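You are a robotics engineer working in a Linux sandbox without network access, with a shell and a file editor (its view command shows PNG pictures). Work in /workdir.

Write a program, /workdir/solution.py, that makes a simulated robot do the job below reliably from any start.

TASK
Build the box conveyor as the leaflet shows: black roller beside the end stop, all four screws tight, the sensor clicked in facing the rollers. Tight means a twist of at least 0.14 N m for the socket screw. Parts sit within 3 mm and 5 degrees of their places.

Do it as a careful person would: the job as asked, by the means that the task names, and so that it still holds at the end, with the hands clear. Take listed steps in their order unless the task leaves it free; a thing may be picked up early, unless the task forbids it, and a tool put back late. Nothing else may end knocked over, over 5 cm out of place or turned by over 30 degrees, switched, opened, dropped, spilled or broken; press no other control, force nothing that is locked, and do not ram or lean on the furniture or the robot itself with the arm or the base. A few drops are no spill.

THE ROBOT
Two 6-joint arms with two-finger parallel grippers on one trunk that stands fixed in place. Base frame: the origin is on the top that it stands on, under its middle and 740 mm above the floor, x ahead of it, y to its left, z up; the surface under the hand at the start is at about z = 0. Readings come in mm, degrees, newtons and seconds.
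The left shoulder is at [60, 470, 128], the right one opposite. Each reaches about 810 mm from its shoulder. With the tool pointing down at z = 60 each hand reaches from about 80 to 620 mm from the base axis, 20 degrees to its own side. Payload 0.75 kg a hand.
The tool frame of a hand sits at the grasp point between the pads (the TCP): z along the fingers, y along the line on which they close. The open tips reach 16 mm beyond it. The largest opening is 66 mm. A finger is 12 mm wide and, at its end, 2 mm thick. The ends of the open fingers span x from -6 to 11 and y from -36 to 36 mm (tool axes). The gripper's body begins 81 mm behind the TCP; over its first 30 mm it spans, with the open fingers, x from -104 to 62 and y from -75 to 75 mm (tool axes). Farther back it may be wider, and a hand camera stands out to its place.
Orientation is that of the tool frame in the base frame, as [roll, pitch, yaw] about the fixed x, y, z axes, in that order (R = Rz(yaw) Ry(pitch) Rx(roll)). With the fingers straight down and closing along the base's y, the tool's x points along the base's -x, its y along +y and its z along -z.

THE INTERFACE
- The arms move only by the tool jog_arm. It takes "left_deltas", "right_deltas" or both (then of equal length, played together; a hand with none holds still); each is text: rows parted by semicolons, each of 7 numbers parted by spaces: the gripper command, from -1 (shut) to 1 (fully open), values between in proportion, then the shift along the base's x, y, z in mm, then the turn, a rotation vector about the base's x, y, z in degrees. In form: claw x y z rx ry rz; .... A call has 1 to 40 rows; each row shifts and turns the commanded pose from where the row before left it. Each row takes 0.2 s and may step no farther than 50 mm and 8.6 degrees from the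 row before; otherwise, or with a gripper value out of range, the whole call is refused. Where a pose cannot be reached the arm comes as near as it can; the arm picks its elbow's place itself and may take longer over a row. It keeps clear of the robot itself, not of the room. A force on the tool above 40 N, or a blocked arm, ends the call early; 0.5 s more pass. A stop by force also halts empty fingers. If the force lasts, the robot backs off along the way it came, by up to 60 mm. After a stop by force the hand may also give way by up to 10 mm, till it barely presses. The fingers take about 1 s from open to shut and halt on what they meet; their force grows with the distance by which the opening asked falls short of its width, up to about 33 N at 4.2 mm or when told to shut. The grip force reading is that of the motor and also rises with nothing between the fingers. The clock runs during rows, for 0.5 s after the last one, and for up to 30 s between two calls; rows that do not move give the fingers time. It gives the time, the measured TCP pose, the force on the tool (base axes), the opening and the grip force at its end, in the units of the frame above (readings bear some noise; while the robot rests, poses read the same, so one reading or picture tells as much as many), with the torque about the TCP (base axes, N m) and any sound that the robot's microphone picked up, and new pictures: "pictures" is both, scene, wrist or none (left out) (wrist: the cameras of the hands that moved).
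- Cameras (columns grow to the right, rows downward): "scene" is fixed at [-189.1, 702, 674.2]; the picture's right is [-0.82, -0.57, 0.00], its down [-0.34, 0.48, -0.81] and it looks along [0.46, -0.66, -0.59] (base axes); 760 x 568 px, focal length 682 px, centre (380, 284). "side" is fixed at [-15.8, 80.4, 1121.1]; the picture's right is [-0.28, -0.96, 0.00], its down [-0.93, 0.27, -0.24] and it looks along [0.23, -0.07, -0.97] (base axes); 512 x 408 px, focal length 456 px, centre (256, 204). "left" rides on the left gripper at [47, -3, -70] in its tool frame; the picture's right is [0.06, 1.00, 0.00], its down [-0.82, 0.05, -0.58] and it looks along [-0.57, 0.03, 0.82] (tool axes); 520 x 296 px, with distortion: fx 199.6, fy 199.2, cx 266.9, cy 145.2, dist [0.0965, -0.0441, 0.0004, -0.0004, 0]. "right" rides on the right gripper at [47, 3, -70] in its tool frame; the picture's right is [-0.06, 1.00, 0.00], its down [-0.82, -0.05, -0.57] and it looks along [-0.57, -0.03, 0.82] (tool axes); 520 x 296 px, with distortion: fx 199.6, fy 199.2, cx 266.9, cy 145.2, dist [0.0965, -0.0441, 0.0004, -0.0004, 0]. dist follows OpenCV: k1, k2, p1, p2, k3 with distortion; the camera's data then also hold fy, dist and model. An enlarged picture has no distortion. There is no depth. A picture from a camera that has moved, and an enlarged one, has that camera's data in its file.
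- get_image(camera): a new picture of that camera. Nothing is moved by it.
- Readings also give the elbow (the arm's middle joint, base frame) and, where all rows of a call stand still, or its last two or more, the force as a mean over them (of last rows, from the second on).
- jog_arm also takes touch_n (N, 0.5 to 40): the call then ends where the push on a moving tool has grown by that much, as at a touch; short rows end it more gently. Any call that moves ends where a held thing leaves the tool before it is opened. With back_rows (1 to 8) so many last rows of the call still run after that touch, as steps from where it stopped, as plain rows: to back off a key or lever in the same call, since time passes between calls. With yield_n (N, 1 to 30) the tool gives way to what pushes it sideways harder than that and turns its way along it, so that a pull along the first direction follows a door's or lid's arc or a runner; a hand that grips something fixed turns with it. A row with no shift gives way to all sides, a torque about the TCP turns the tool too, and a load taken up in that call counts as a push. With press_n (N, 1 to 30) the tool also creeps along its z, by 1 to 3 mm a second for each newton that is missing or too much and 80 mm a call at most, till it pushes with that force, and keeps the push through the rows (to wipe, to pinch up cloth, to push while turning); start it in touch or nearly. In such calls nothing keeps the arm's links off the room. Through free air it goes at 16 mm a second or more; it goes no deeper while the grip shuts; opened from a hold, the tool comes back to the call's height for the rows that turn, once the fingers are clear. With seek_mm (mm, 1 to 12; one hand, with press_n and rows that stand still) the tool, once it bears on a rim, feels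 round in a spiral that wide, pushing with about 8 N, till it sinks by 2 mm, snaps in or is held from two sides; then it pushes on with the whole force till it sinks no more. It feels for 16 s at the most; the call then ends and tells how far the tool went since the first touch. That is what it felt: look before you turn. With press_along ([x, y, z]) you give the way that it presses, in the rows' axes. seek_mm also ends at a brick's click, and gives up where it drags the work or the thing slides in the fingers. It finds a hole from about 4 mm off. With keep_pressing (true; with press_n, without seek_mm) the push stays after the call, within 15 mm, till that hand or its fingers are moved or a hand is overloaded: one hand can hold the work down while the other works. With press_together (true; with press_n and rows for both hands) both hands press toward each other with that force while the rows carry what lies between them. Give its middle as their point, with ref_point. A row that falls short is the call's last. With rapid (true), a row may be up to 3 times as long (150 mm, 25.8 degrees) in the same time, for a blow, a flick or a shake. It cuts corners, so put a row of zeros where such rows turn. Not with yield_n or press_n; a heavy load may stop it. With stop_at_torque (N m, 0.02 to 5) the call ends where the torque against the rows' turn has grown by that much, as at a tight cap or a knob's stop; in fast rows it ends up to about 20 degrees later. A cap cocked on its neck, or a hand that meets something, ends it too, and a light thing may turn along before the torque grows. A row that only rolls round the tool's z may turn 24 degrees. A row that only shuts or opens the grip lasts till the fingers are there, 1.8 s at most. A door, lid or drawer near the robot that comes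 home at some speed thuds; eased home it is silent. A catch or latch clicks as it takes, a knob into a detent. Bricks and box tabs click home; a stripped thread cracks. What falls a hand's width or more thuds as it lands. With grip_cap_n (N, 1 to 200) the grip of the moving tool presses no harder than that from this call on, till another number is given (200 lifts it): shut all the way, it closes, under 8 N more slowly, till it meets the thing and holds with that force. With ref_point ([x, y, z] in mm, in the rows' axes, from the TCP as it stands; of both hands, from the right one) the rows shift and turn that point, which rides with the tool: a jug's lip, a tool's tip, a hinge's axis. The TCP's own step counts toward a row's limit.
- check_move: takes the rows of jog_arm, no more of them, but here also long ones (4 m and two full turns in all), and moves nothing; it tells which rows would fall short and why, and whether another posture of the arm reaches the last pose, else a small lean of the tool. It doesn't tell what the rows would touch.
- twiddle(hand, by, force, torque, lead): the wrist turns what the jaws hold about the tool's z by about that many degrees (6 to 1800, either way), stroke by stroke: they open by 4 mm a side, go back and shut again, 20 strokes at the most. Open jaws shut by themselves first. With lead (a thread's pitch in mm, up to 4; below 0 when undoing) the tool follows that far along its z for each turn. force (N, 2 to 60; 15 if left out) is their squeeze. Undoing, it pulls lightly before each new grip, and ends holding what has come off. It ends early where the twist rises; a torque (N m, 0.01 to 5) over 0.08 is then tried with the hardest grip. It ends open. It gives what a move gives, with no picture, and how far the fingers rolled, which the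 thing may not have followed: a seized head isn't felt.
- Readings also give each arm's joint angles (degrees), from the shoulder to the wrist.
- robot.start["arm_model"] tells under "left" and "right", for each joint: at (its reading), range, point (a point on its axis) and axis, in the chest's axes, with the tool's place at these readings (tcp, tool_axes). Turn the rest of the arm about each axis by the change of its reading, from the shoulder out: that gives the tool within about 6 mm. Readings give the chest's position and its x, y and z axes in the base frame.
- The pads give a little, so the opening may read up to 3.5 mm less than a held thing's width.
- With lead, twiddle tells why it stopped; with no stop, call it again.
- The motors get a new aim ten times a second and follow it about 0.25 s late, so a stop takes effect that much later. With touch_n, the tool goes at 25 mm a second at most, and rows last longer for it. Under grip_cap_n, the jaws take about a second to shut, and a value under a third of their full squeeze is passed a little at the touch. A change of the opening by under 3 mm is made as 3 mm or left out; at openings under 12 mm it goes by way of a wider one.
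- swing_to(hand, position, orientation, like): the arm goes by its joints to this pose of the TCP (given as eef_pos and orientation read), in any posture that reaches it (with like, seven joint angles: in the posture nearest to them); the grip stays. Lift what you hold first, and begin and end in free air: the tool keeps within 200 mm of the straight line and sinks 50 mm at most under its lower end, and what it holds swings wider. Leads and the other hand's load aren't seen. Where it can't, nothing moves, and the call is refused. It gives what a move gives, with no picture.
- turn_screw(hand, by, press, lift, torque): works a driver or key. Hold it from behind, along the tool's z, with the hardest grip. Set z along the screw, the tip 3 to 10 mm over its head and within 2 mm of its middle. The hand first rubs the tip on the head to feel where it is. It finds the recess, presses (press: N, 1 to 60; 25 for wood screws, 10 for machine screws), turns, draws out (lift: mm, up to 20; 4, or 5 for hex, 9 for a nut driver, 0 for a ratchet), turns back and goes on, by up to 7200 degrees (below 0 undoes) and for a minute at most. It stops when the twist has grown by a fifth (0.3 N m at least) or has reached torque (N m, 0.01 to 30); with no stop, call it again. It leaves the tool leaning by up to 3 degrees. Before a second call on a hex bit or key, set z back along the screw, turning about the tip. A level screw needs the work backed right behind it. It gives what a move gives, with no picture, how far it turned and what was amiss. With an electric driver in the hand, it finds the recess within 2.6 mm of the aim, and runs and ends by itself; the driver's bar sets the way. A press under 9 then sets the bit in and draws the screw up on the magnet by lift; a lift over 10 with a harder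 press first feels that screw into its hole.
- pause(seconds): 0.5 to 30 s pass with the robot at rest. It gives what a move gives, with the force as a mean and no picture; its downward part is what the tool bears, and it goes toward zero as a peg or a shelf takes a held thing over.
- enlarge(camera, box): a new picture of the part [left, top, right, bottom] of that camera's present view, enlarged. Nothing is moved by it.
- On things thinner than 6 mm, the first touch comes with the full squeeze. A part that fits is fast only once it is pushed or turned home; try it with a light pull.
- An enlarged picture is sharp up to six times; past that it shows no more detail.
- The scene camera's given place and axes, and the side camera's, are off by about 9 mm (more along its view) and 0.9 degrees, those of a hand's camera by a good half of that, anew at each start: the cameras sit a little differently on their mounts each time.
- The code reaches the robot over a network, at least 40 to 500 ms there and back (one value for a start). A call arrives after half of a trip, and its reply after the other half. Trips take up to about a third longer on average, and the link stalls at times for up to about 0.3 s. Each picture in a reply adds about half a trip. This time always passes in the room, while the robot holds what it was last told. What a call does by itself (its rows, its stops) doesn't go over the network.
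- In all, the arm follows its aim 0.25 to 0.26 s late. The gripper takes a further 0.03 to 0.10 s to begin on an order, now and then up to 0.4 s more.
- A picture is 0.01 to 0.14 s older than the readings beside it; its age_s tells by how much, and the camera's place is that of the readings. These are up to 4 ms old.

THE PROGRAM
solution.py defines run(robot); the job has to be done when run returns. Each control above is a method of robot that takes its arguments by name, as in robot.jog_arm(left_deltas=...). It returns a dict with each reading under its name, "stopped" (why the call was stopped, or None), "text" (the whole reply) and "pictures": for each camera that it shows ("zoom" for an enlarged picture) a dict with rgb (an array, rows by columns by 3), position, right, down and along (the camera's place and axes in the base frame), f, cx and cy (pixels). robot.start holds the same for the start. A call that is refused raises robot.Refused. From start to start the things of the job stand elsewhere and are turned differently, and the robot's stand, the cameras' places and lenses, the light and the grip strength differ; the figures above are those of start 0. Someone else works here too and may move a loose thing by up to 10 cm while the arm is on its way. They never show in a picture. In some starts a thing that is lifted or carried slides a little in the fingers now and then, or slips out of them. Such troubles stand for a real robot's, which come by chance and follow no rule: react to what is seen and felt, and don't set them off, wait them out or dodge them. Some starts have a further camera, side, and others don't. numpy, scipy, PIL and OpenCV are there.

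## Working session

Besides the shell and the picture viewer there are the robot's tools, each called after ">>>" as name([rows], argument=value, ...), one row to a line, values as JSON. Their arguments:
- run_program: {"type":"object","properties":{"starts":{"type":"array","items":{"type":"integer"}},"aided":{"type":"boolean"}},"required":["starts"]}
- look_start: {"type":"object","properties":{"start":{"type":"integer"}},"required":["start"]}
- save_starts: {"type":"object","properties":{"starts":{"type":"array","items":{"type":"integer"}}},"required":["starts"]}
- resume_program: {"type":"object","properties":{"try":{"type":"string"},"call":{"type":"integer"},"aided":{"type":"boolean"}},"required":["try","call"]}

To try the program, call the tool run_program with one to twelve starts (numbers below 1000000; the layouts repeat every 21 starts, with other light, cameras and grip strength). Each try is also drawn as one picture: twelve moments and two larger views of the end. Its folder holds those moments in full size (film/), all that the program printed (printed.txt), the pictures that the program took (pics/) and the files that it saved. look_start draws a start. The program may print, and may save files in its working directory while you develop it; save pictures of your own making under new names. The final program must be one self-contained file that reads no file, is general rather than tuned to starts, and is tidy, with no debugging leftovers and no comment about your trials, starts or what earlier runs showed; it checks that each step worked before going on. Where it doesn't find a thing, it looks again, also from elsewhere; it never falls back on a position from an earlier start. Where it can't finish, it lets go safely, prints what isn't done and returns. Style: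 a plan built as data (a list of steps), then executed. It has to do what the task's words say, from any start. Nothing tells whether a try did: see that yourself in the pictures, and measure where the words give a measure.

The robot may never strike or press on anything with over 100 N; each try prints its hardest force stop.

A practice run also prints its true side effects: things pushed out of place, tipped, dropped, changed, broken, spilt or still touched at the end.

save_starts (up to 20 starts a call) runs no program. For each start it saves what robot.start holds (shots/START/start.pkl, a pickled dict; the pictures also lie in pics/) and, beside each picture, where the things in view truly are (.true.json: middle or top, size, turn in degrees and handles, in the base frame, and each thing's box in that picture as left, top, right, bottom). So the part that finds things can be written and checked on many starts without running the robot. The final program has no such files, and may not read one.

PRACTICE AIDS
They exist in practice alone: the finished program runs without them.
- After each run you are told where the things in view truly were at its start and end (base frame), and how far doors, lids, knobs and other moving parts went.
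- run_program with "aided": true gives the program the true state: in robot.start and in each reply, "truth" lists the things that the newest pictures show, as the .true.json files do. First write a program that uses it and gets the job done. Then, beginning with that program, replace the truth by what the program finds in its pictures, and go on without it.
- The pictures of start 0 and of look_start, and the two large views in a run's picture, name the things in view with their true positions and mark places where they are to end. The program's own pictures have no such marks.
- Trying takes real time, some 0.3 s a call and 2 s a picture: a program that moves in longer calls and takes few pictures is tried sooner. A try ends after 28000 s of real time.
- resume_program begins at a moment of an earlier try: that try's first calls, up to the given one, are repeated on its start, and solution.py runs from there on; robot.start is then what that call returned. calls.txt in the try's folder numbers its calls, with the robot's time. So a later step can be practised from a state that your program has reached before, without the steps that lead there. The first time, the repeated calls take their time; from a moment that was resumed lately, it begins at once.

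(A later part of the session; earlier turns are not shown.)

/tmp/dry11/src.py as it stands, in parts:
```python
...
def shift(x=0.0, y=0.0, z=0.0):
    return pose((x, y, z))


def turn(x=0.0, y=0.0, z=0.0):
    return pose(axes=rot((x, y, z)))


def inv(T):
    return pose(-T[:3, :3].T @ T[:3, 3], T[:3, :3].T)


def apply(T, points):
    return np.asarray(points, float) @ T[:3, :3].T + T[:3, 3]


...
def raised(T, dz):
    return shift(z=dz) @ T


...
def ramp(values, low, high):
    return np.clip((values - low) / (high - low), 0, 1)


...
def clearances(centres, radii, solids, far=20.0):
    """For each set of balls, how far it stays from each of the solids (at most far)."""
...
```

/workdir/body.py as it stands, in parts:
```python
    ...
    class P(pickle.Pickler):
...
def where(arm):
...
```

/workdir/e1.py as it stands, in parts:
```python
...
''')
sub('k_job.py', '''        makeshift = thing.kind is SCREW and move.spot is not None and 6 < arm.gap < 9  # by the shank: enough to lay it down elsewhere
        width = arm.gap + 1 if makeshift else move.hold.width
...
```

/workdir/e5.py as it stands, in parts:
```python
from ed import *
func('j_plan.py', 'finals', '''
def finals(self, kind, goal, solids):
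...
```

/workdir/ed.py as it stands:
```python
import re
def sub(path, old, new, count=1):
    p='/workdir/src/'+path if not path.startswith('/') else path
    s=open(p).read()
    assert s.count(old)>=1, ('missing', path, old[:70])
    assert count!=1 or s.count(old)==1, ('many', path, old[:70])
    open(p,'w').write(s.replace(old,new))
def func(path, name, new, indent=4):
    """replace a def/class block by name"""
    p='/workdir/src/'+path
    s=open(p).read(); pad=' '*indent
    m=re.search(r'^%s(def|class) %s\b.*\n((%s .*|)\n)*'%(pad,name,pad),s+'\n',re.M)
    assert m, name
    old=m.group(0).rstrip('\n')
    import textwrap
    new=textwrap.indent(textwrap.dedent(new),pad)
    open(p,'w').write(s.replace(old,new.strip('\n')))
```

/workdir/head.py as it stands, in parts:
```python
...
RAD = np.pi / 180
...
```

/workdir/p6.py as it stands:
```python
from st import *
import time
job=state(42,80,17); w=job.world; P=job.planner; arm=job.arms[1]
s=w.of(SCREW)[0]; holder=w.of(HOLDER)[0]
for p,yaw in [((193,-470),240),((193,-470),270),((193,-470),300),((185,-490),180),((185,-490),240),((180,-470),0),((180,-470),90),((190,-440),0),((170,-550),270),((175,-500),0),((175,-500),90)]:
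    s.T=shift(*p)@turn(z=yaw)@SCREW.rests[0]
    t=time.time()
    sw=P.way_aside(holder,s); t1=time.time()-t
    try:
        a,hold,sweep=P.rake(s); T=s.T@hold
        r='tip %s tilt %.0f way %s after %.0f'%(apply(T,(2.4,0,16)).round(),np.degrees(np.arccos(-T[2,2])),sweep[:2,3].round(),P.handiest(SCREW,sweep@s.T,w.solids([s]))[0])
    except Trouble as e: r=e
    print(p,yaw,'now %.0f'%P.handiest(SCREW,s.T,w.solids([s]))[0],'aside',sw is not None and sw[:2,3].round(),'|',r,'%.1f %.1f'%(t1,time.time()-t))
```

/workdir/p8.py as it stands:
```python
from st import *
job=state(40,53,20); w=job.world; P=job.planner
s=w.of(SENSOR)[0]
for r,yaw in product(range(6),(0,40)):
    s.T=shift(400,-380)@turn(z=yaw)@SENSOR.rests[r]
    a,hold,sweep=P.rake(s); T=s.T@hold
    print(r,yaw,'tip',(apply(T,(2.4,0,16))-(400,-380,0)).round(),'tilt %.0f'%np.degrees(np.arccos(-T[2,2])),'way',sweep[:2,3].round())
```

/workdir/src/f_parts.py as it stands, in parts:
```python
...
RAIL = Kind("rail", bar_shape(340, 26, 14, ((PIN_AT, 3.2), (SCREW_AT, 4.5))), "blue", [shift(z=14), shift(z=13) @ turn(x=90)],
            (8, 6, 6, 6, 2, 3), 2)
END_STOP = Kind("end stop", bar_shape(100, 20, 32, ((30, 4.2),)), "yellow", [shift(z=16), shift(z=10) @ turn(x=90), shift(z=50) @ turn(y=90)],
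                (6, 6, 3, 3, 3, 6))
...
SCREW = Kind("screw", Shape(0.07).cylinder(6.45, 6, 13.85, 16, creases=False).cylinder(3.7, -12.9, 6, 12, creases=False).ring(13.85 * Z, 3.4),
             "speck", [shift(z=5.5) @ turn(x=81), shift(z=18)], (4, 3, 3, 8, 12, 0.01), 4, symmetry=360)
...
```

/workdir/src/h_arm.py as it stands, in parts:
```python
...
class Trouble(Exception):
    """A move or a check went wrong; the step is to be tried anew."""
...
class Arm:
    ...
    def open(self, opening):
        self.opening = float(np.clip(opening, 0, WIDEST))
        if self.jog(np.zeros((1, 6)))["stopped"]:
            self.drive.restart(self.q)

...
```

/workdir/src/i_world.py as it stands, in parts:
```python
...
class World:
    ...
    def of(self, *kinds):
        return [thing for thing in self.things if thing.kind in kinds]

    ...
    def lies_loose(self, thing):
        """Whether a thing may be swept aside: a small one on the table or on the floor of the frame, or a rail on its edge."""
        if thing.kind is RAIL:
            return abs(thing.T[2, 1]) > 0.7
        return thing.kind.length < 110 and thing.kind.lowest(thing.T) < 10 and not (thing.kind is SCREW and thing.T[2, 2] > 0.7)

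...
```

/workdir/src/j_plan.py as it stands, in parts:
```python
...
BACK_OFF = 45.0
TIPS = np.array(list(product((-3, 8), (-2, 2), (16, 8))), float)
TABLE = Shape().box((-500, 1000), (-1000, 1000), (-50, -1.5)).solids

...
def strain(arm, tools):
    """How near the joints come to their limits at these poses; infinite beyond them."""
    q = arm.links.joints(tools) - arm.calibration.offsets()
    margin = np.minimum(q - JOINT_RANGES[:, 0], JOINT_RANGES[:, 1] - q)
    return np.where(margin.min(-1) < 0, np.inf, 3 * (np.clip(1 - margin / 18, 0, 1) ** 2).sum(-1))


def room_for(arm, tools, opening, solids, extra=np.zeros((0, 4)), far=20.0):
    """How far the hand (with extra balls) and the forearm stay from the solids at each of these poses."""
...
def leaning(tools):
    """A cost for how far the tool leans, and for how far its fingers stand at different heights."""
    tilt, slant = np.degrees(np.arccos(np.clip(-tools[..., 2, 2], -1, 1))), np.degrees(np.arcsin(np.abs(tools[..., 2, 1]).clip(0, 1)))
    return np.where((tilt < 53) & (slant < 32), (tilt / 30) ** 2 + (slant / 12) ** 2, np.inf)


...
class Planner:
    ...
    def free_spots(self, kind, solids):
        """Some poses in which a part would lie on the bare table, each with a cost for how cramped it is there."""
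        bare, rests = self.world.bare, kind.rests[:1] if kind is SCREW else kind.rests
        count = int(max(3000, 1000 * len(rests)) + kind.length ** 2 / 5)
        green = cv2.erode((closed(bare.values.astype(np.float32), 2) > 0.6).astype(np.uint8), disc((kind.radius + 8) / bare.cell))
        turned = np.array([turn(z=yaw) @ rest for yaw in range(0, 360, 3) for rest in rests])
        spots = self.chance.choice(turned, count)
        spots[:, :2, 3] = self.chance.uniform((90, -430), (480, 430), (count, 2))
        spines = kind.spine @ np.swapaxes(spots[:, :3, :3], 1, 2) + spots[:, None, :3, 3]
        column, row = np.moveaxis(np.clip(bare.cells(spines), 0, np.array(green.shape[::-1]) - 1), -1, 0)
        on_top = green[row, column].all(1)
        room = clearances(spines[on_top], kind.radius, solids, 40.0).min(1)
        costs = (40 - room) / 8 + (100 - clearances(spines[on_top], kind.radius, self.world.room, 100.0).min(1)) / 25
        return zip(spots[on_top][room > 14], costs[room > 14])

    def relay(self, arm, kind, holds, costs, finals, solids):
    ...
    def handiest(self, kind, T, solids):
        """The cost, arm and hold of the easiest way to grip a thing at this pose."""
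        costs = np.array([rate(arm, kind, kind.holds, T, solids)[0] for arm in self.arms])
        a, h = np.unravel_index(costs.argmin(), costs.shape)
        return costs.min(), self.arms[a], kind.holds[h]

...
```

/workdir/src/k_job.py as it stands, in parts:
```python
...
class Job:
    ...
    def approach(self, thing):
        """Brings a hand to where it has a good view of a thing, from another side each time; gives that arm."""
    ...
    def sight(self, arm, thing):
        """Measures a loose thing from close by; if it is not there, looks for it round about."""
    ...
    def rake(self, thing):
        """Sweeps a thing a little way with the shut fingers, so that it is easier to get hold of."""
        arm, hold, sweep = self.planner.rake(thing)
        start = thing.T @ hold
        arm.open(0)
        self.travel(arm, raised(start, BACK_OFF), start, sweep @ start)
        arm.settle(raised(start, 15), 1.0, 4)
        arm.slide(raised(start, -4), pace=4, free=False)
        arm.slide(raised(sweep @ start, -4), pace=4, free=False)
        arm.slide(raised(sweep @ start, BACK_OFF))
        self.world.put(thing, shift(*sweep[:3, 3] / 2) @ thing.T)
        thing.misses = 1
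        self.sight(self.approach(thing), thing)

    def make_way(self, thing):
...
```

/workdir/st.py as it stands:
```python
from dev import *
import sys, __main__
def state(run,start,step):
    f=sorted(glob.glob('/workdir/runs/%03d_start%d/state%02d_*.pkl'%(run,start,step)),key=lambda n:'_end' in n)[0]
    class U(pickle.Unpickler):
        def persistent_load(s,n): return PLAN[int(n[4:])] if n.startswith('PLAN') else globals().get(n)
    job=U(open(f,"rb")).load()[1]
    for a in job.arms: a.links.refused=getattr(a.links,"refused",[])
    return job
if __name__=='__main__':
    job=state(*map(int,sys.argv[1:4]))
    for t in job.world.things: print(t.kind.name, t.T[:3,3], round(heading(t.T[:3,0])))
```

```bash
cd /workdir && awk '/STEP 20/{f=1} f' runs/053_start504/notes.txt | grep -v "   open" | cut -c1-210 | head -130
```

```text
99 172s STEP 20 set the sensor
99 172s  plan right sensor 397.4 -462.2 11.9 cost 38 tilt 0 hold -8 2 10 0 90 0 open 38 spot 136 -307 12
101 179s    move r tool 404.9 -494.0 83.5 miss -1.0 -0.1 0.9 F 3 -1 7 
103 179s   confirm True sensor 396.4 -459.3 12.7 err 1.4 6.7 1.7 fits sen:0.78/171/1.0
103 179s  plan right sensor 396.4 -459.3 12.7 cost 60 tilt 2 hold 2 -0 10 -77 77 -64 open 39 spot 134 -309 12
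105 187s    move r tool 396.7 -459.4 68.3 miss 0.6 0.1 0.6 F 17 -0 0 
107 187s   confirm True sensor 397.0 -460.5 12.8 err 2.0 5.5 1.8 fits sen:0.82/210/1.0
108 189s    move r tool 397.4 -459.3 45.2 miss 0.1 1.1 -0.2 F 3 2 7 
110 189s   confirm True sensor 397.2 -460.4 12.8 err 2.2 5.6 1.8 fits sen:0.81/219/1.0
111 192s    move r tool 398.2 -460.2 31.3 miss 0.1 -0.1 0.5 F 3 2 7 
112 193s    move r tool 398.6 -459.9 22.9 miss 0.0 0.1 0.1 F 4 -0 7 
114 196s    move r tool 398.6 -459.2 66.6 miss 0.2 0.4 -0.4 F 0 -1 -11 
116 196s   measure True tool 398.7 -459.2 66.6 hold 1.3 -0.3 8.1 -78.4 78.6 -62.7 err 1.9 6.3 2.4 S 349.8 -85.1 q 14 108 -4 56 -15 sen:0.84/111/1.0 fra:0.00/0/1.0
117 201s    move r tool 135.3 -309.1 66.9 miss 1.1 -0.1 1.3 F -1 1 7 
119 201s   measure True tool 135.2 -309.3 66.9 hold 2.0 -0.1 8.8 -78.4 78.5 -62.8 err 1.9 3.0 1.9 S 349.8 -85.1 q -15 137 -10 59 89 sen:0.85/111/1.0 fra:0.77/24/1.0
120 203s    move r tool 134.6 -309.2 29.2 miss -0.3 0.2 -0.3 F 0 2 8 
121 204s    move r tool 134.9 -310.2 20.0 miss 0.1 -0.8 1.6 F -1 -0 26 
124 207s    move r tool 130.8 -309.0 42.3 miss -1.3 -0.1 -0.3 F 2 0 -12 
125 208s    move r tool 129.0 -309.2 65.0 miss -0.1 -0.6 0.2 F 3 1 -12 
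127 208s   confirm True sensor 134.3 -309.6 12.3 err 1.3 3.4 1.3 fits sen:0.84/207/1.0
127 208s  plan right sensor 134.3 -309.6 12.3 cost 6 tilt 42 hold 6 0 15 -104 -104 38 open 39 spot 373 -290 20
129 211s !! set the sensor: the right hand cannot get there
130 213s    move r tool 128.8 -307.5 111.3 miss -0.1 0.6 -0.2 F 1 2 -11 
130 213s  plan right sensor 134.3 -309.6 12.3 cost 6 tilt 32 hold 11 0 18 -98 -98 45 open 39 spot 334 -410 20
132 214s !! set the sensor: the right hand cannot get there
132 214s  plan right sensor 134.3 -309.6 12.3 cost 10 tilt 42 hold 2 0 10 -104 104 -38 open 39 spot 289 -313 20
134 216s !! set the sensor: the right hand cannot get there
134 216s  plan right sensor 134.3 -309.6 12.3 cost 11 tilt 52 hold 2 -0 10 -110 110 -30 open 39 spot 129 -160 20
136 218s !! set the sensor: the right hand cannot get there
136 218s  plan right sensor 134.3 -309.6 12.3 cost 62 tilt 12 hold 2 -0 10 -84 -84 59 open 39 spot 125 -168 12
138 227s    move r tool 117.7 -281.8 82.3 miss -0.2 -0.8 -0.7 F -0 -12 -3 
140 227s   confirm True sensor 134.4 -308.8 12.4 err 1.4 4.2 1.4 fits sen:0.86/184/1.0
140 227s  aside 259.5 -452.2 1.1 False
140 227s  rake right 134.4 -308.8 12.4 way -8.0 26.8 truth [133.0, -313.0, 11.0, 82]
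142 237s    move r tool 140.1 -323.5 76.8 miss -0.2 0.1 -0.3 F 3 12 1 
143 239s    move r tool 140.1 -323.8 47.0 miss -0.2 -0.2 -0.2 F -1 2 8 
144 240s !! set the sensor: the right arm was stopped: stopped in row 5 (right hand): the force on the tool passed its limit at 53 N (the readings are from after the stop); the commanded pose is now the measure
146 243s    move r tool 137.9 -324.4 82.5 miss -1.1 -0.6 -1.5 F 3 2 -11 
146 243s  plan right sensor 134.4 -308.8 12.4 cost 63 tilt 22 hold -3 -0 13 -91 91 -52 open 39 spot 370 -269 12
149 251s    move r tool 163.3 -293.0 83.2 miss 0.4 -0.7 0.2 F 1 3 7 
151 251s   confirm True sensor 138.4 -306.2 12.5 err 1.4 2.8 1.5 fits sen:0.89/163/1.0
151 251s  aside 259.5 -452.2 1.1 False
151 251s  rake right 138.4 -306.2 12.5 way -23.5 23.3 truth [137.0, -309.0, 11.0, 82]
153 257s    move r tool 157.0 -315.9 74.7 miss 0.9 0.7 -0.6 F 7 10 0 
154 258s    move r tool 157.3 -316.2 45.2 miss 1.1 0.4 -0.2 F 2 1 8 
155 259s    move r tool 155.9 -317.2 44.3 miss -0.3 -0.7 -1.1 F -7 -8 -4 
156 260s    move r tool 155.0 -315.8 45.1 miss -1.1 0.7 -0.3 F 1 -2 -13 
157 261s    move r tool 155.7 -315.8 45.5 miss -0.4 0.7 0.1 F 8 11 -2 
158 263s !! set the sensor: the right arm was stopped: stopped in row 6 (right hand): the force on the tool passed its limit at 44 N (the readings are from after the stop); the commanded pose is now the measure
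160 266s    move r tool 158.7 -320.2 78.9 miss 1.0 -3.4 -0.9 F 1 -0 -11 
160 266s  plan right sensor 138.4 -306.2 12.5 cost 63 tilt 12 hold -4 -0 12 -84 84 -59 open 39 spot 129 -195 12
162 271s    move r tool 160.1 -282.4 82.1 miss -1.6 0.5 -1.1 F -6 -12 -2 
164 271s   confirm True sensor 136.7 -300.1 12.6 err 1.7 2.9 1.6 fits sen:0.89/164/1.0
164 271s  aside 259.5 -452.2 1.1 False
164 271s  rake right 136.7 -300.1 12.6 way -30.3 -15.3 truth [135.0, -303.0, 11.0, 82]
167 279s    move r tool 147.9 -291.3 76.7 miss -1.1 1.6 0.1 F 3 12 1 
168 281s    move r tool 147.7 -291.6 47.0 miss -1.2 1.4 0.3 F -0 1 8 
169 282s    move r tool 149.0 -292.4 45.8 miss 0.0 0.7 -0.8 F -0 14 -2 
170 283s    move r tool 149.7 -292.0 47.5 miss 0.7 1.0 0.9 F -0 3 -11 
171 284s    move r tool 148.9 -292.8 47.6 miss 0.0 0.1 1.0 F 1 -8 -3 
172 286s    move r tool 147.6 -293.2 27.2 miss -1.2 -0.3 -0.5 F -1 3 9 
173 288s !! set the sensor: the right arm was stopped: out of reach
175 291s    move r tool 125.4 -308.3 72.2 miss -0.6 -2.0 -0.7 F 2 1 -13 
175 291s  plan right sensor 136.7 -300.1 12.6 cost 65 tilt 12 hold 13 -0 14 -84 -84 59 open 39 spot 94 -299 12
178 300s    move r tool 105.0 -291.1 82.5 miss 0.2 0.5 -0.7 F 4 -7 -2 
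180 300s   confirm True sensor 122.3 -333.5 12.5 err 2.3 4.5 1.5 fits sen:0.86/177/1.0
180 300s  aside 259.5 -452.2 1.1 False
180 300s  rake right 122.3 -333.5 12.5 way 25.6 14.9 truth [120.0, -338.0, 11.0, 82]
183 306s    move r tool 98.5 -335.1 72.0 miss 0.0 -0.4 0.1 F 4 -8 -1 
184 307s    move r tool 99.4 -334.7 41.5 miss 1.0 -0.1 -0.3 F -2 3 7 
185 308s    move r tool 98.8 -335.6 40.8 miss 0.3 -0.9 -1.0 F -3 13 -4 
186 310s    move r tool 98.6 -335.2 41.6 miss 0.2 -0.6 -0.2 F 1 -1 -11 
187 311s !! set the sensor: the right arm was stopped: out of reach
189 314s    move r tool 99.1 -340.4 79.2 miss 0.1 0.0 -2.1 F -0 -1 -11 
192 318s    move r tool 99.0 -309.3 84.7 miss 0.0 0.9 1.6 F -1 -1 -7 
194 318s   confirm True sensor 129.3 -326.2 12.5 err 2.3 3.8 1.5 fits sen:0.86/193/1.0
194 318s  aside 259.5 -452.2 1.1 False
194 318s  rake right 129.3 -326.2 12.5 way -8.8 28.5 truth [127.0, -330.0, 11.0, 82]
197 324s    move r tool 132.8 -335.4 77.1 miss -0.3 1.5 1.2 F 3 13 -0 
198 326s    move r tool 133.3 -336.6 47.2 miss 0.2 0.2 1.4 F 1 3 8 
199 327s    move r tool 133.8 -337.4 45.8 miss 0.7 -0.6 -0.0 F -1 2 8 
200 328s !! set the sensor: the right arm was stopped: stopped in row 5 (right hand): the force on the tool passed its limit at 54 N (the readings are from after the stop); the commanded pose is now the measure
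202 331s    move r tool 132.8 -337.9 82.0 miss 0.2 -0.0 -1.5 F -2 1 -11 
202 331s  plan right sensor 129.3 -326.2 12.5 cost 27 tilt 42 hold -6 0 19 -104 104 -38 open 32 spot 289 -303 20
205 339s    move r tool 161.4 -325.6 83.2 miss -0.8 0.6 0.0 F -9 -6 -4 
207 339s   confirm True sensor 131.2 -323.6 12.5 err 0.2 2.4 1.5 fits sen:0.88/161/1.0
207 339s  aside 259.5 -452.2 1.1 False
207 339s  rake right 131.2 -323.6 12.5 way -6.4 34.3 truth [131.0, -326.0, 11.0, 82]
210 347s    move r tool 136.4 -336.1 78.1 miss -0.3 1.7 0.0 F 6 11 1 
211 349s    move r tool 135.4 -336.5 48.7 miss -1.3 1.3 0.6 F 1 2 8 
212 350s    move r tool 136.3 -338.0 47.7 miss -0.4 -0.1 -0.3 F 4 12 -1 
213 352s !! set the sensor: the right arm was stopped: stopped in row 6 (right hand): the force on the tool passed its limit at 50 N (the readings are from after the stop); the commanded pose is now the measure
215 354s    move r tool 134.8 -339.2 83.1 miss 0.5 0.1 -1.2 F -1 1 -11 
215 354s  plan right sensor 131.2 -323.6 12.5 cost 14 tilt 32 hold -7 -0 18 -98 98 -45 open 39 spot 127 -173 20
218 361s    move r tool 163.2 -315.2 83.6 miss 0.1 -0.1 0.4 F -10 -8 -2 
220 361s   confirm True sensor 135.7 -321.3 12.5 err 0.7 1.7 1.5 fits sen:0.89/162/1.0
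220 361s  aside 259.5 -452.2 1.1 False
220 361s  rake right 135.7 -321.3 12.5 way -13.0 30.5 truth [135.0, -323.0, 11.0, 82]
223 368s    move r tool 148.1 -332.6 76.1 miss 0.4 1.0 0.8 F 8 10 0 
224 370s    move r tool 147.7 -333.3 46.2 miss -0.1 0.2 0.9 F 1 3 8 
225 372s !! set the sensor: the right arm was stopped: stopped in row 5 (right hand): the force on the tool passed its limit at 48 N (the readings are from after the stop); the commanded pose is now the measure
227 374s    move r tool 146.7 -335.6 81.7 miss 0.1 0.6 -1.4 F -1 0 -11 
227 374s  plan right sensor 135.7 -321.3 12.5 cost 14 tilt 32 hold -7 -0 18 -98 98 -45 open 39 spot 120 -175 20
230 383s    move r tool 119.9 -292.3 84.9 miss 0.7 0.3 1.6 F 1 2 7 
232 383s   confirm True sensor 138.5 -316.1 12.6 err 1.5 3.9 1.6 fits sen:0.86/184/1.0
232 383s  aside 259.5 -452.2 1.1 False
232 383s  rake right 138.5 -316.1 12.6 way -10.0 31.8 truth [137.0, -320.0, 11.0, 82]
235 393s    move r tool 145.5 -331.7 79.1 miss -0.2 0.2 1.4 F 5 12 2 
236 395s    move r tool 144.9 -332.7 48.9 miss -0.7 -0.9 1.2 F -1 2 8 
237 396s    move r tool 146.1 -331.8 48.0 miss 0.4 -0.1 0.3 F -7 -9 0 
238 398s !! set the sensor: the right arm was stopped: stopped in row 6 (right hand): the force on the tool passed its limit at 71 N (the readings are from after the stop); the commanded pose is now the measure
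240 400s    move r tool 147.5 -336.6 81.3 miss 3.6 -2.3 2.0 F 2 1 -12 
240 400s  plan right sensor 138.5 -316.1 12.6 cost 19 tilt 32 hold -7 -0 18 -98 98 -45 open 39 spot 131 -179 20
243 406s    move r tool 174.0 -327.4 83.6 miss 3.9 -2.6 0.6 F -11 -6 -3 
245 406s   confirm True sensor 144.7 -303.1 12.6 err 0.7 2.9 1.6 fits sen:0.89/162/1.0
245 406s  aside 259.5 -452.2 1.1 False
245 406s  rake right 144.7 -303.1 12.6 way 4.1 -32.0 truth [144.0, -306.0, 11.0, 82]
248 415s    move r tool 147.1 -290.8 77.9 miss 3.6 -1.6 1.9 F 6 10 1 
249 416s    move r tool 147.1 -291.1 47.7 miss 3.8 -1.9 1.6 F -1 1 8 
250 417s    move r tool 143.9 -289.6 47.0 miss 0.4 -0.6 0.6 F 5 12 -1 
251 418s    move r tool 143.2 -290.6 44.5 miss -0.4 -1.7 -1.9 F -0 -4 5 
252 419s    move r tool 143.6 -287.3 47.4 miss -0.1 1.6 0.9 F 1 -0 -11 
253 422s    move r tool 142.8 -288.6 27.2 miss -0.9 0.4 -0.2 F -0 2 8 
254 424s    move r tool 147.2 -320.1 27.8 miss -0.6 0.8 0.4 F 4 13 -3 
255 426s    move r tool 147.7 -320.7 76.8 miss -0.1 0.2 0.4 F -0 2 -12 
258 434s    move r tool 146.6 -287.0 81.3 miss -0.1 -0.8 -1.9 F -3 -13 -3 
260 434s   confirm True sensor 149.3 -333.5 12.0 err 2.3 3.5 -0.0 fits sen:0.81/205/1.0
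260 434s  plan right sensor 149.3 -333.5 12.0 cost 36 tilt 50 hold -4 1 18 0 140 0 open 38 spot False
263 444s    move r tool 199.3 -346.3 48.4 miss 0.7 -1.3 -0.8 F 4 1 6 
265 444s   confirm True sensor 144.7 -331.3 11.5 err -2.3 5.7 -0.5 fits sen:0.77/195/0.8
```

```bash
cd /workdir && cat > e6.py <<'EOF'
from ed import *
func('j_plan.py', 'rake', '''
def rake(self, thing, count=48000):
    """The best arm, pose of its shut fingers behind or on a thing (in the thing's axes), and shift by which to sweep it."""
    kind, solids, options = thing.kind, self.world.solids([thing]), []
    spine = apply(thing.T, kind.spine)
    point = spine[-1] if kind is SCREW else np.r_[spine.mean(0)[:2], spine[:, 2].max()]
    high = [solid for solid in solids if solid[1][:, 2].max() > point[2]]
    least, most = (0, 15, 0, 4, -90, 0, 128, -30), (360, 35, 85, 4 + kind.radius, 90, 360, 232, 30)
    angle, length, behind, berth, along, *angles = self.chance.uniform(least, most, (count, 8)).T
    way, tools = np.c_[np.cos(angle * RAD), np.sin(angle * RAD), 0 * angle], np.tile(np.eye(4), (count, 1, 1))
    tools[:, :3, :3] = Rotation.from_euler("ZYX", np.transpose(angles), degrees=True).as_matrix()
    tools[:, :3, 3] = point + np.outer(np.cos(behind * RAD), kind.radius * Z) - ((kind.radius + berth) * np.sin(behind * RAD))[:, None] * way
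    tools[:, :3, 3] += np.outer(along * (kind is RAIL), thing.T[:3, 0])
    tools = tools @ shift(-2.4, 0, -16)
    ends = tools.copy()
    ends[:, :3, 3] += length[:, None] * way
    now, *free = [clearances(spine + (k * length[:, None] * way)[:, None], kind.radius, high).min(1) for k in (0, 0.5, 1.3)]
    merit = free[1] / 2 + (length - berth) / 4 + 5 * np.abs((tools[:, :3, 0] * way).sum(1)) - leaning(tools) / 2
    merit += -behind if kind is RAIL else behind / 3  # a rail on its edge is tipped over by dragging its top
    merit -= 60 * np.abs(way @ thing.T[:3, 0]) * (kind.length > 60)
    fingers = FINGER_ENDS @ np.swapaxes(tools[:, :3, :3], 1, 2) + tools[:, None, :3, 3]
    above = np.concatenate([fingers + dz * Z for dz in (4, 10, 16)], 1)
    possible = (np.min(free, 0) > np.minimum(now, -2)) & (clearances(above, 0.0, thing.solids()).min(1) > 2)
    for arm in self.arms:
        cost, room = np.where(possible, -merit, np.inf), np.full(count, 12.0)
        for poses in (tools, ends, raised(tools, BACK_OFF), raised(ends, BACK_OFF)):
            left = np.flatnonzero(np.isfinite(cost) & (room > 1))
            cost[left] += strain(arm, poses[left]) / 4
            left = left[np.isfinite(cost[left])]
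            room[left] = np.minimum(room[left], room_for(arm, poses[left], 0.0, high, far=12.0))
        cost = np.where(room > 1, cost + 20 / np.maximum(room, 1), np.inf)
        for k in np.argsort(cost)[:min(8, np.isfinite(cost).sum())]:
            sweep = ends[k] @ inv(tools[k])
            options.append((cost[k] + min(self.handiest(kind, sweep @ thing.T, solids)[0], 45) / 2, arm, inv(thing.T) @ tools[k], sweep))
    if not options:
        raise Trouble(f"no hand can get at the {kind.name}")
    return min(options, key=lambda option: option[0])[1:]
''')
sub('j_plan.py', '''TIPS = np.array(list(product((-3, 8), (-2, 2), (16, 8))), float)
''', '''FINGER_ENDS = np.array([(2.4 + i * (5.6 + 0.25 * up), k * (2 + 0.36 * up), 16 - up) for i, k, up in product((-1, 0, 1), (-1, 1), (0, 12))])
''')
sub('j_plan.py', '''        return zip(spots[on_top][room > 14], costs[room > 14])
''', '''        costs += sum(12 * ramp(np.linalg.norm(spots[on_top, :2, 3] - arm.links.shoulder[:2], axis=1), 230, 170) for arm in self.arms)
        return zip(spots[on_top][room > 14], costs[room > 14])
''')
sub('k_job.py', '''        start = thing.T @ hold
        arm.open(0)
''', '''        start, thing.misses = thing.T @ hold, 1
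        arm.open(0)
''')
sub('k_job.py', '''        thing.misses = 1
        self.sight(self.approach(thing), thing)
''', '''        self.sight(self.approach(thing), thing)
''')
EOF
PYTHONPATH=. python3 e6.py; grep -n "def ramp" -A3 src/*.py; python3 p6.py; python3 p8.py; cat > p9.py <<'EOF'
from st import *
job=state(40,53,19); w=job.world; P=job.planner
s=w.of(END_STOP)[0]
for r,yaw in product(range(3),(0,40)):
    s.T=shift(420,-400)@turn(z=yaw)@END_STOP.rests[r]
    a,hold,sweep=P.rake(s); T=s.T@hold
    print(r,yaw,'tip',(apply(T,(2.4,0,16))-(420,-400,0)).round(),'tilt %.0f'%np.degrees(np.arccos(-T[2,2])),'way',sweep[:2,3].round())
job=state(42,63,1); w=job.world; P=job.planner
for s in w.of(RAIL):
    if not w.lies_loose(s): continue
    print(s.T[:3,3], s.T[:3,:3].round(2))
    for k in range(4):
        a,hold,sweep=P.rake(s); T=s.T@hold
        print('tip',(apply(T,(2.4,0,16))-s.T[:3,3]).round(),'tilt %.0f'%np.degrees(np.arccos(-T[2,2])),'way',sweep[:2,3].round())
EOF
python3 p9.py; grep -h " rake " runs/04*/notes.txt | cut -c1-120
```

```text
src/a_geom.py:79:def ramp(values, low, high):
src/a_geom.py-80-    return np.clip((values - low) / (high - low), 0, 1)
src/a_geom.py-81-
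src/a_geom.py-82-
(193, -470) 240 now inf aside [-18.  31.] | tip [ 181. -449.    8.] tilt 44 way [  6. -27.] after 2 0.6 2.9
(193, -470) 270 now inf aside [-18.  31.] | tip [ 183. -459.    8.] tilt 48 way [  1. -31.] after 2 0.4 2.4
(193, -470) 300 now inf aside [-18.  31.] | tip [ 184. -463.    9.] tilt 38 way [  0. -26.] after 2 0.5 2.6
(185, -490) 180 now inf aside [-18.  31.] | tip [ 181. -468.    8.] tilt 44 way [  7. -25.] after 1 0.6 2.5
(185, -490) 240 now inf aside [-18.  31.] | tip [ 178. -475.   10.] tilt 53 way [ -6. -34.] after 2 0.6 2.7
(180, -470) 0 now inf aside [-18.  31.] | tip [ 179. -492.    9.] tilt 49 way [ 3. 30.] after inf 0.6 2.9
(180, -470) 90 now 9 aside False | tip [ 181. -458.   10.] tilt 50 way [ 18. -25.] after 1 0.6 2.7
(190, -440) 0 now inf aside False | tip [ 198. -464.    9.] tilt 46 way [-7. 14.] after inf 0.4 2.9
(170, -550) 270 now inf aside False | tip [ 151. -560.    8.] tilt 43 way [17. 19.] after 3 0.7 2.9
(175, -500) 0 now inf aside False | tip [ 170. -519.    8.] tilt 39 way [12. 20.] after 7 0.6 2.7
(175, -500) 90 now 2 aside False | tip [ 180. -486.    8.] tilt 47 way [  9. -26.] after 0 0.7 2.7
0 0 tip [-20.   3.  16.] tilt 23 way [34. -6.]
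0 40 tip [14. 16. 16.] tilt 8 way [-22. -25.]
1 0 tip [-23.  -3.  34.] tilt 6 way [33.  5.]
1 40 tip [-15. -13.  34.] tilt 23 way [25. 22.]
2 0 tip [-21.   4.  11.] tilt 8 way [31. -6.]
2 40 tip [18. 12. 11.] tilt 5 way [-25. -17.]
3 0 tip [-9. 23. 13.] tilt 7 way [ 12. -31.]
3 40 tip [-17.  13.  13.] tilt 15 way [ 27. -20.]
4 0 tip [-8. 22. 13.] tilt 10 way [ 11. -33.]
4 40 tip [ 13. -18.  14.] tilt 19 way [-20.  28.]
5 0 tip [  9. -21.  33.] tilt 5 way [-14.  32.]
5 40 tip [-19.  12.  33.] tilt 6 way [ 29. -19.]
0 0 tip [-0. 27. 18.] tilt 19 way [  0. -32.]
0 40 tip [-15.  18.  18.] tilt 19 way [ 22. -27.]
1 0 tip [ -0. -25.  12.] tilt 37 way [ 0. 31.]
1 40 tip [ 16. -19.  13.] tilt 17 way [-20.  23.]
2 0 tip [-9. 19. 92.] tilt 18 way [ 14. -31.]
2 40 tip [ 17. -10.  92.] tilt 4 way [-28.  17.]
1283 1568s  rake right 430.9 -373.1 19.7 way 8.3 -33.8 truth [439.0, -369.0, 20.0, 180]
899 1081s  rake right 370.8 -315.0 9.1 way 10.3 -29.1 truth [368.0, -316.0, 8.0, 101]
54 136s  rake right 302.1 -131.8 10.8 way 25.3 19.1 truth [304.0, -136.0, 11.0, 81]
3 882s  rake right 40.8 -17.7 13.0 way 34.2 1.1 truth [43.0, -19.0, 13.0, 90]
20 922s  rake right 56.4 -14.2 12.9 way 31.8 2.0 truth [59.0, -14.0, 13.0, 90]
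925 1307s  rake right 216.7 -558.2 6.0 way -13.7 -12.2 truth [213.0, -556.0, 5.0, 80]
933 1321s  rake right 216.3 -558.2 6.0 way -22.9 -13.8 truth [213.0, -556.0, 5.0, 80]
941 1335s  rake right 216.2 -558.1 6.2 way -18.5 4.8 truth [213.0, -556.0, 5.0, 80]
```

```bash
cd /workdir && ls && wc -l src/*.py && diff -r src src_bak_052; cat p9.py; cat st.py
```

```text
__pycache__
an32.npz
an32.py
an33.py
an34.py
an35.py
an36.py
an37.py
an38.npz
an38.py
an39.py
an40.py
bl.py
body.py
bund.pkl
bund.py
cal2.pkl
cal23.pkl
cal44.pkl
cal8.pkl
cand.pkl
ch.py
ch2.py
cmp.py
cq.py
dev.py
dry.py
e1.py
e2.py
e3.py
e4.py
e5.py
e6.py
ed.py
ex_body.py
exp1.py
exp2.py
exp3.py
exp4.py
f0.pkl
f16.pkl
f3.pkl
fin.sh
fing.py
fits.pkl
follow.pkl
fp.pkl
fpics.py
fr1.py
fv.py
head.py
ih
ih.sh
ih2.py
ih3.py
ihe.py
ihs.pkl
kk.py
lastpics.py
ld.py
lg.py
lg2.py
lm.py
mk.sh
mon.sh
mont.py
nt.sh
o.png
o1.png
o1.txt
o2.txt
off.py
old
p1.py
p16.prof
p2.py
p3.py
p4.prof
p4.txt
p5.py
p6.py
p7.py
p8.py
p9.py
pf.py
pics
plot.py
pv.py
q10.py
q11.py
q12.py
q13.py
q14.py
q6.py
q7.py
q8.py
q9.py
rec.py
rf
rp.py
rq.py
runs
shots
solution.py
src
src_bak_0025
src_bak_026
src_bak_029
src_bak_030
src_bak_031
src_bak_037
src_bak_041
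src_bak_049
src_bak_052
st.py
start0
su.py
sv.py
sy.py
t.py
t1.py
t10.py
t11.py
t12.py
t13.py
t14.py
t15.py
t16.py
t17.py
t2.py
t3.py
t4.py
t5.py
t6.py
t7.py
t8.py
t9.py
tail.py
top.log
tp.py
tq.py
tr.py
tw.pkl
tx.py
v
w0.pkl
w10.pkl
w12.pkl
w13.pkl
w3.pkl
w4.pkl
w5.pkl
w9.pkl
x19.py
x20.py
x21.py
x22.py
x_drop.py
xlib.py
    84 src/a_geom.py
   127 src/b_shape.py
   217 src/c_view.py
    79 src/d_links.py
    89 src/e_belief.py
   183 src/f_parts.py
    98 src/g_eye.py
   185 src/h_arm.py
   305 src/i_world.py
   255 src/j_plan.py
   541 src/k_job.py
  2163 total
diff -r src/j_plan.py src_bak_052/j_plan.py
4d3
< FINGER_ENDS = np.array([(2.4 + i * (5.6 + 0.25 * up), k * (2 + 0.36 * up), 16 - up) for i, k, up in product((-1, 0, 1), (-1, 1), (0, 12))])
133,136c132,134
<         """For each arm, the cost of each hold at the goal; one that would merely set the part upright counts as a long detour,
<         and one that would merely lay it flat as a longer one."""
<         base, tools = np.array([hold.cost for hold in kind.holds]), goal @ np.array([hold.T for hold in kind.holds])
<         detour = base + np.minimum(50 + 3 * leaning(tools), np.where(tools[:, 2, 2] < 0.78, 85, np.inf))
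---
>         """For each arm, the cost of each hold at the goal; one that would merely set the part upright counts as a long detour."""
>         base = np.array([hold.cost for hold in kind.holds])
>         detour = base + 50 + 3 * leaning(goal @ np.array([hold.T for hold in kind.holds]))
158,159c156
<         bare, rests = self.world.bare, kind.rests[:1] if kind is SCREW else kind.rests
<         count = int(max(3000, 1000 * len(rests)) + kind.length ** 2 / 5)
---
>         bare, count = self.world.bare, int(3000 + kind.length ** 2 / 5)
161c158
<         turned = np.array([turn(z=yaw) @ rest for yaw in range(0, 360, 3) for rest in rests])
---
>         turned = np.array([turn(z=yaw) @ rest for yaw in range(0, 360, 3) for rest in kind.rests[:1 if kind is SCREW else 3]])
169d165
<         costs += sum(12 * ramp(np.linalg.norm(spots[on_top, :2, 3] - arm.links.shoulder[:2], axis=1), 230, 170) for arm in self.arms)
200c196
<     def rake(self, thing, count=48000):
---
>     def rake(self, thing, count=36000):
204c200
<         point = spine[-1] if kind is SCREW else np.r_[spine.mean(0)[:2], spine[:, 2].max()]
---
>         point = spine[-1] if kind is SCREW else spine.mean(0)
206,207c202
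<         least, most = (0, 15, 0, 4, -90, 0, 128, -30), (360, 35, 85, 4 + kind.radius, 90, 360, 232, 30)
<         angle, length, behind, berth, along, *angles = self.chance.uniform(least, most, (count, 8)).T
---
>         angle, length, behind, along, *angles = self.chance.uniform((0, 15, 0, -90, 0, 128, -30), (360, 35, 85, 90, 360, 232, 30), (count, 7)).T
210c205
<         tools[:, :3, 3] = point + np.outer(np.cos(behind * RAD), kind.radius * Z) - ((kind.radius + berth) * np.sin(behind * RAD))[:, None] * way
---
>         tools[:, :3, 3] = point + np.outer(np.cos(behind * RAD), kind.radius * Z) - (kind.radius + 4) * np.sin(behind * RAD)[:, None] * way
216c211
<         merit = free[1] / 2 + (length - berth) / 4 + 5 * np.abs((tools[:, :3, 0] * way).sum(1)) - leaning(tools) / 2
---
>         merit = free[1] / 2 + length / 4 + 5 * np.abs((tools[:, :3, 0] * way).sum(1)) - leaning(tools) / 2
219,221d213
<         fingers = FINGER_ENDS @ np.swapaxes(tools[:, :3, :3], 1, 2) + tools[:, None, :3, 3]
<         above = np.concatenate([fingers + dz * Z for dz in (4, 10, 16)], 1)
<         possible = (np.min(free, 0) > np.minimum(now, -2)) & (clearances(above, 0.0, thing.solids()).min(1) > 2)
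223c215
<             cost, room = np.where(possible, -merit, np.inf), np.full(count, 12.0)
---
>             cost, room = np.where(np.min(free, 0) > np.minimum(now, -2), -merit, np.inf), np.full(count, 12.0)
diff -r src/k_job.py src_bak_052/k_job.py
217c217
<         start, thing.misses = thing.T @ hold, 1
---
>         start = thing.T @ hold
224a225
>         thing.misses = 1
from st import *
job=state(40,53,19); w=job.world; P=job.planner
s=w.of(END_STOP)[0]
for r,yaw in product(range(3),(0,40)):
    s.T=shift(420,-400)@turn(z=yaw)@END_STOP.rests[r]
    a,hold,sweep=P.rake(s); T=s.T@hold
    print(r,yaw,'tip',(apply(T,(2.4,0,16))-(420,-400,0)).round(),'tilt %.0f'%np.degrees(np.arccos(-T[2,2])),'way',sweep[:2,3].round())
job=state(42,63,1); w=job.world; P=job.planner
for s in w.of(RAIL):
    if not w.lies_loose(s): continue
    print(s.T[:3,3], s.T[:3,:3].round(2))
    for k in range(4):
        a,hold,sweep=P.rake(s); T=s.T@hold
        print('tip',(apply(T,(2.4,0,16))-s.T[:3,3]).round(),'tilt %.0f'%np.degrees(np.arccos(-T[2,2])),'way',sweep[:2,3].round())
from dev import *
import sys, __main__
def state(run,start,step):
    f=sorted(glob.glob('/workdir/runs/%03d_start%d/state%02d_*.pkl'%(run,start,step)),key=lambda n:'_end' in n)[0]
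    class U(pickle.Unpickler):
        def persistent_load(s,n): return PLAN[int(n[4:])] if n.startswith('PLAN') else globals().get(n)
    job=U(open(f,"rb")).load()[1]
    for a in job.arms: a.links.refused=getattr(a.links,"refused",[])
    return job
if __name__=='__main__':
    job=state(*map(int,sys.argv[1:4]))
    for t in job.world.things: print(t.kind.name, t.T[:3,3], round(heading(t.T[:3,0])))
```

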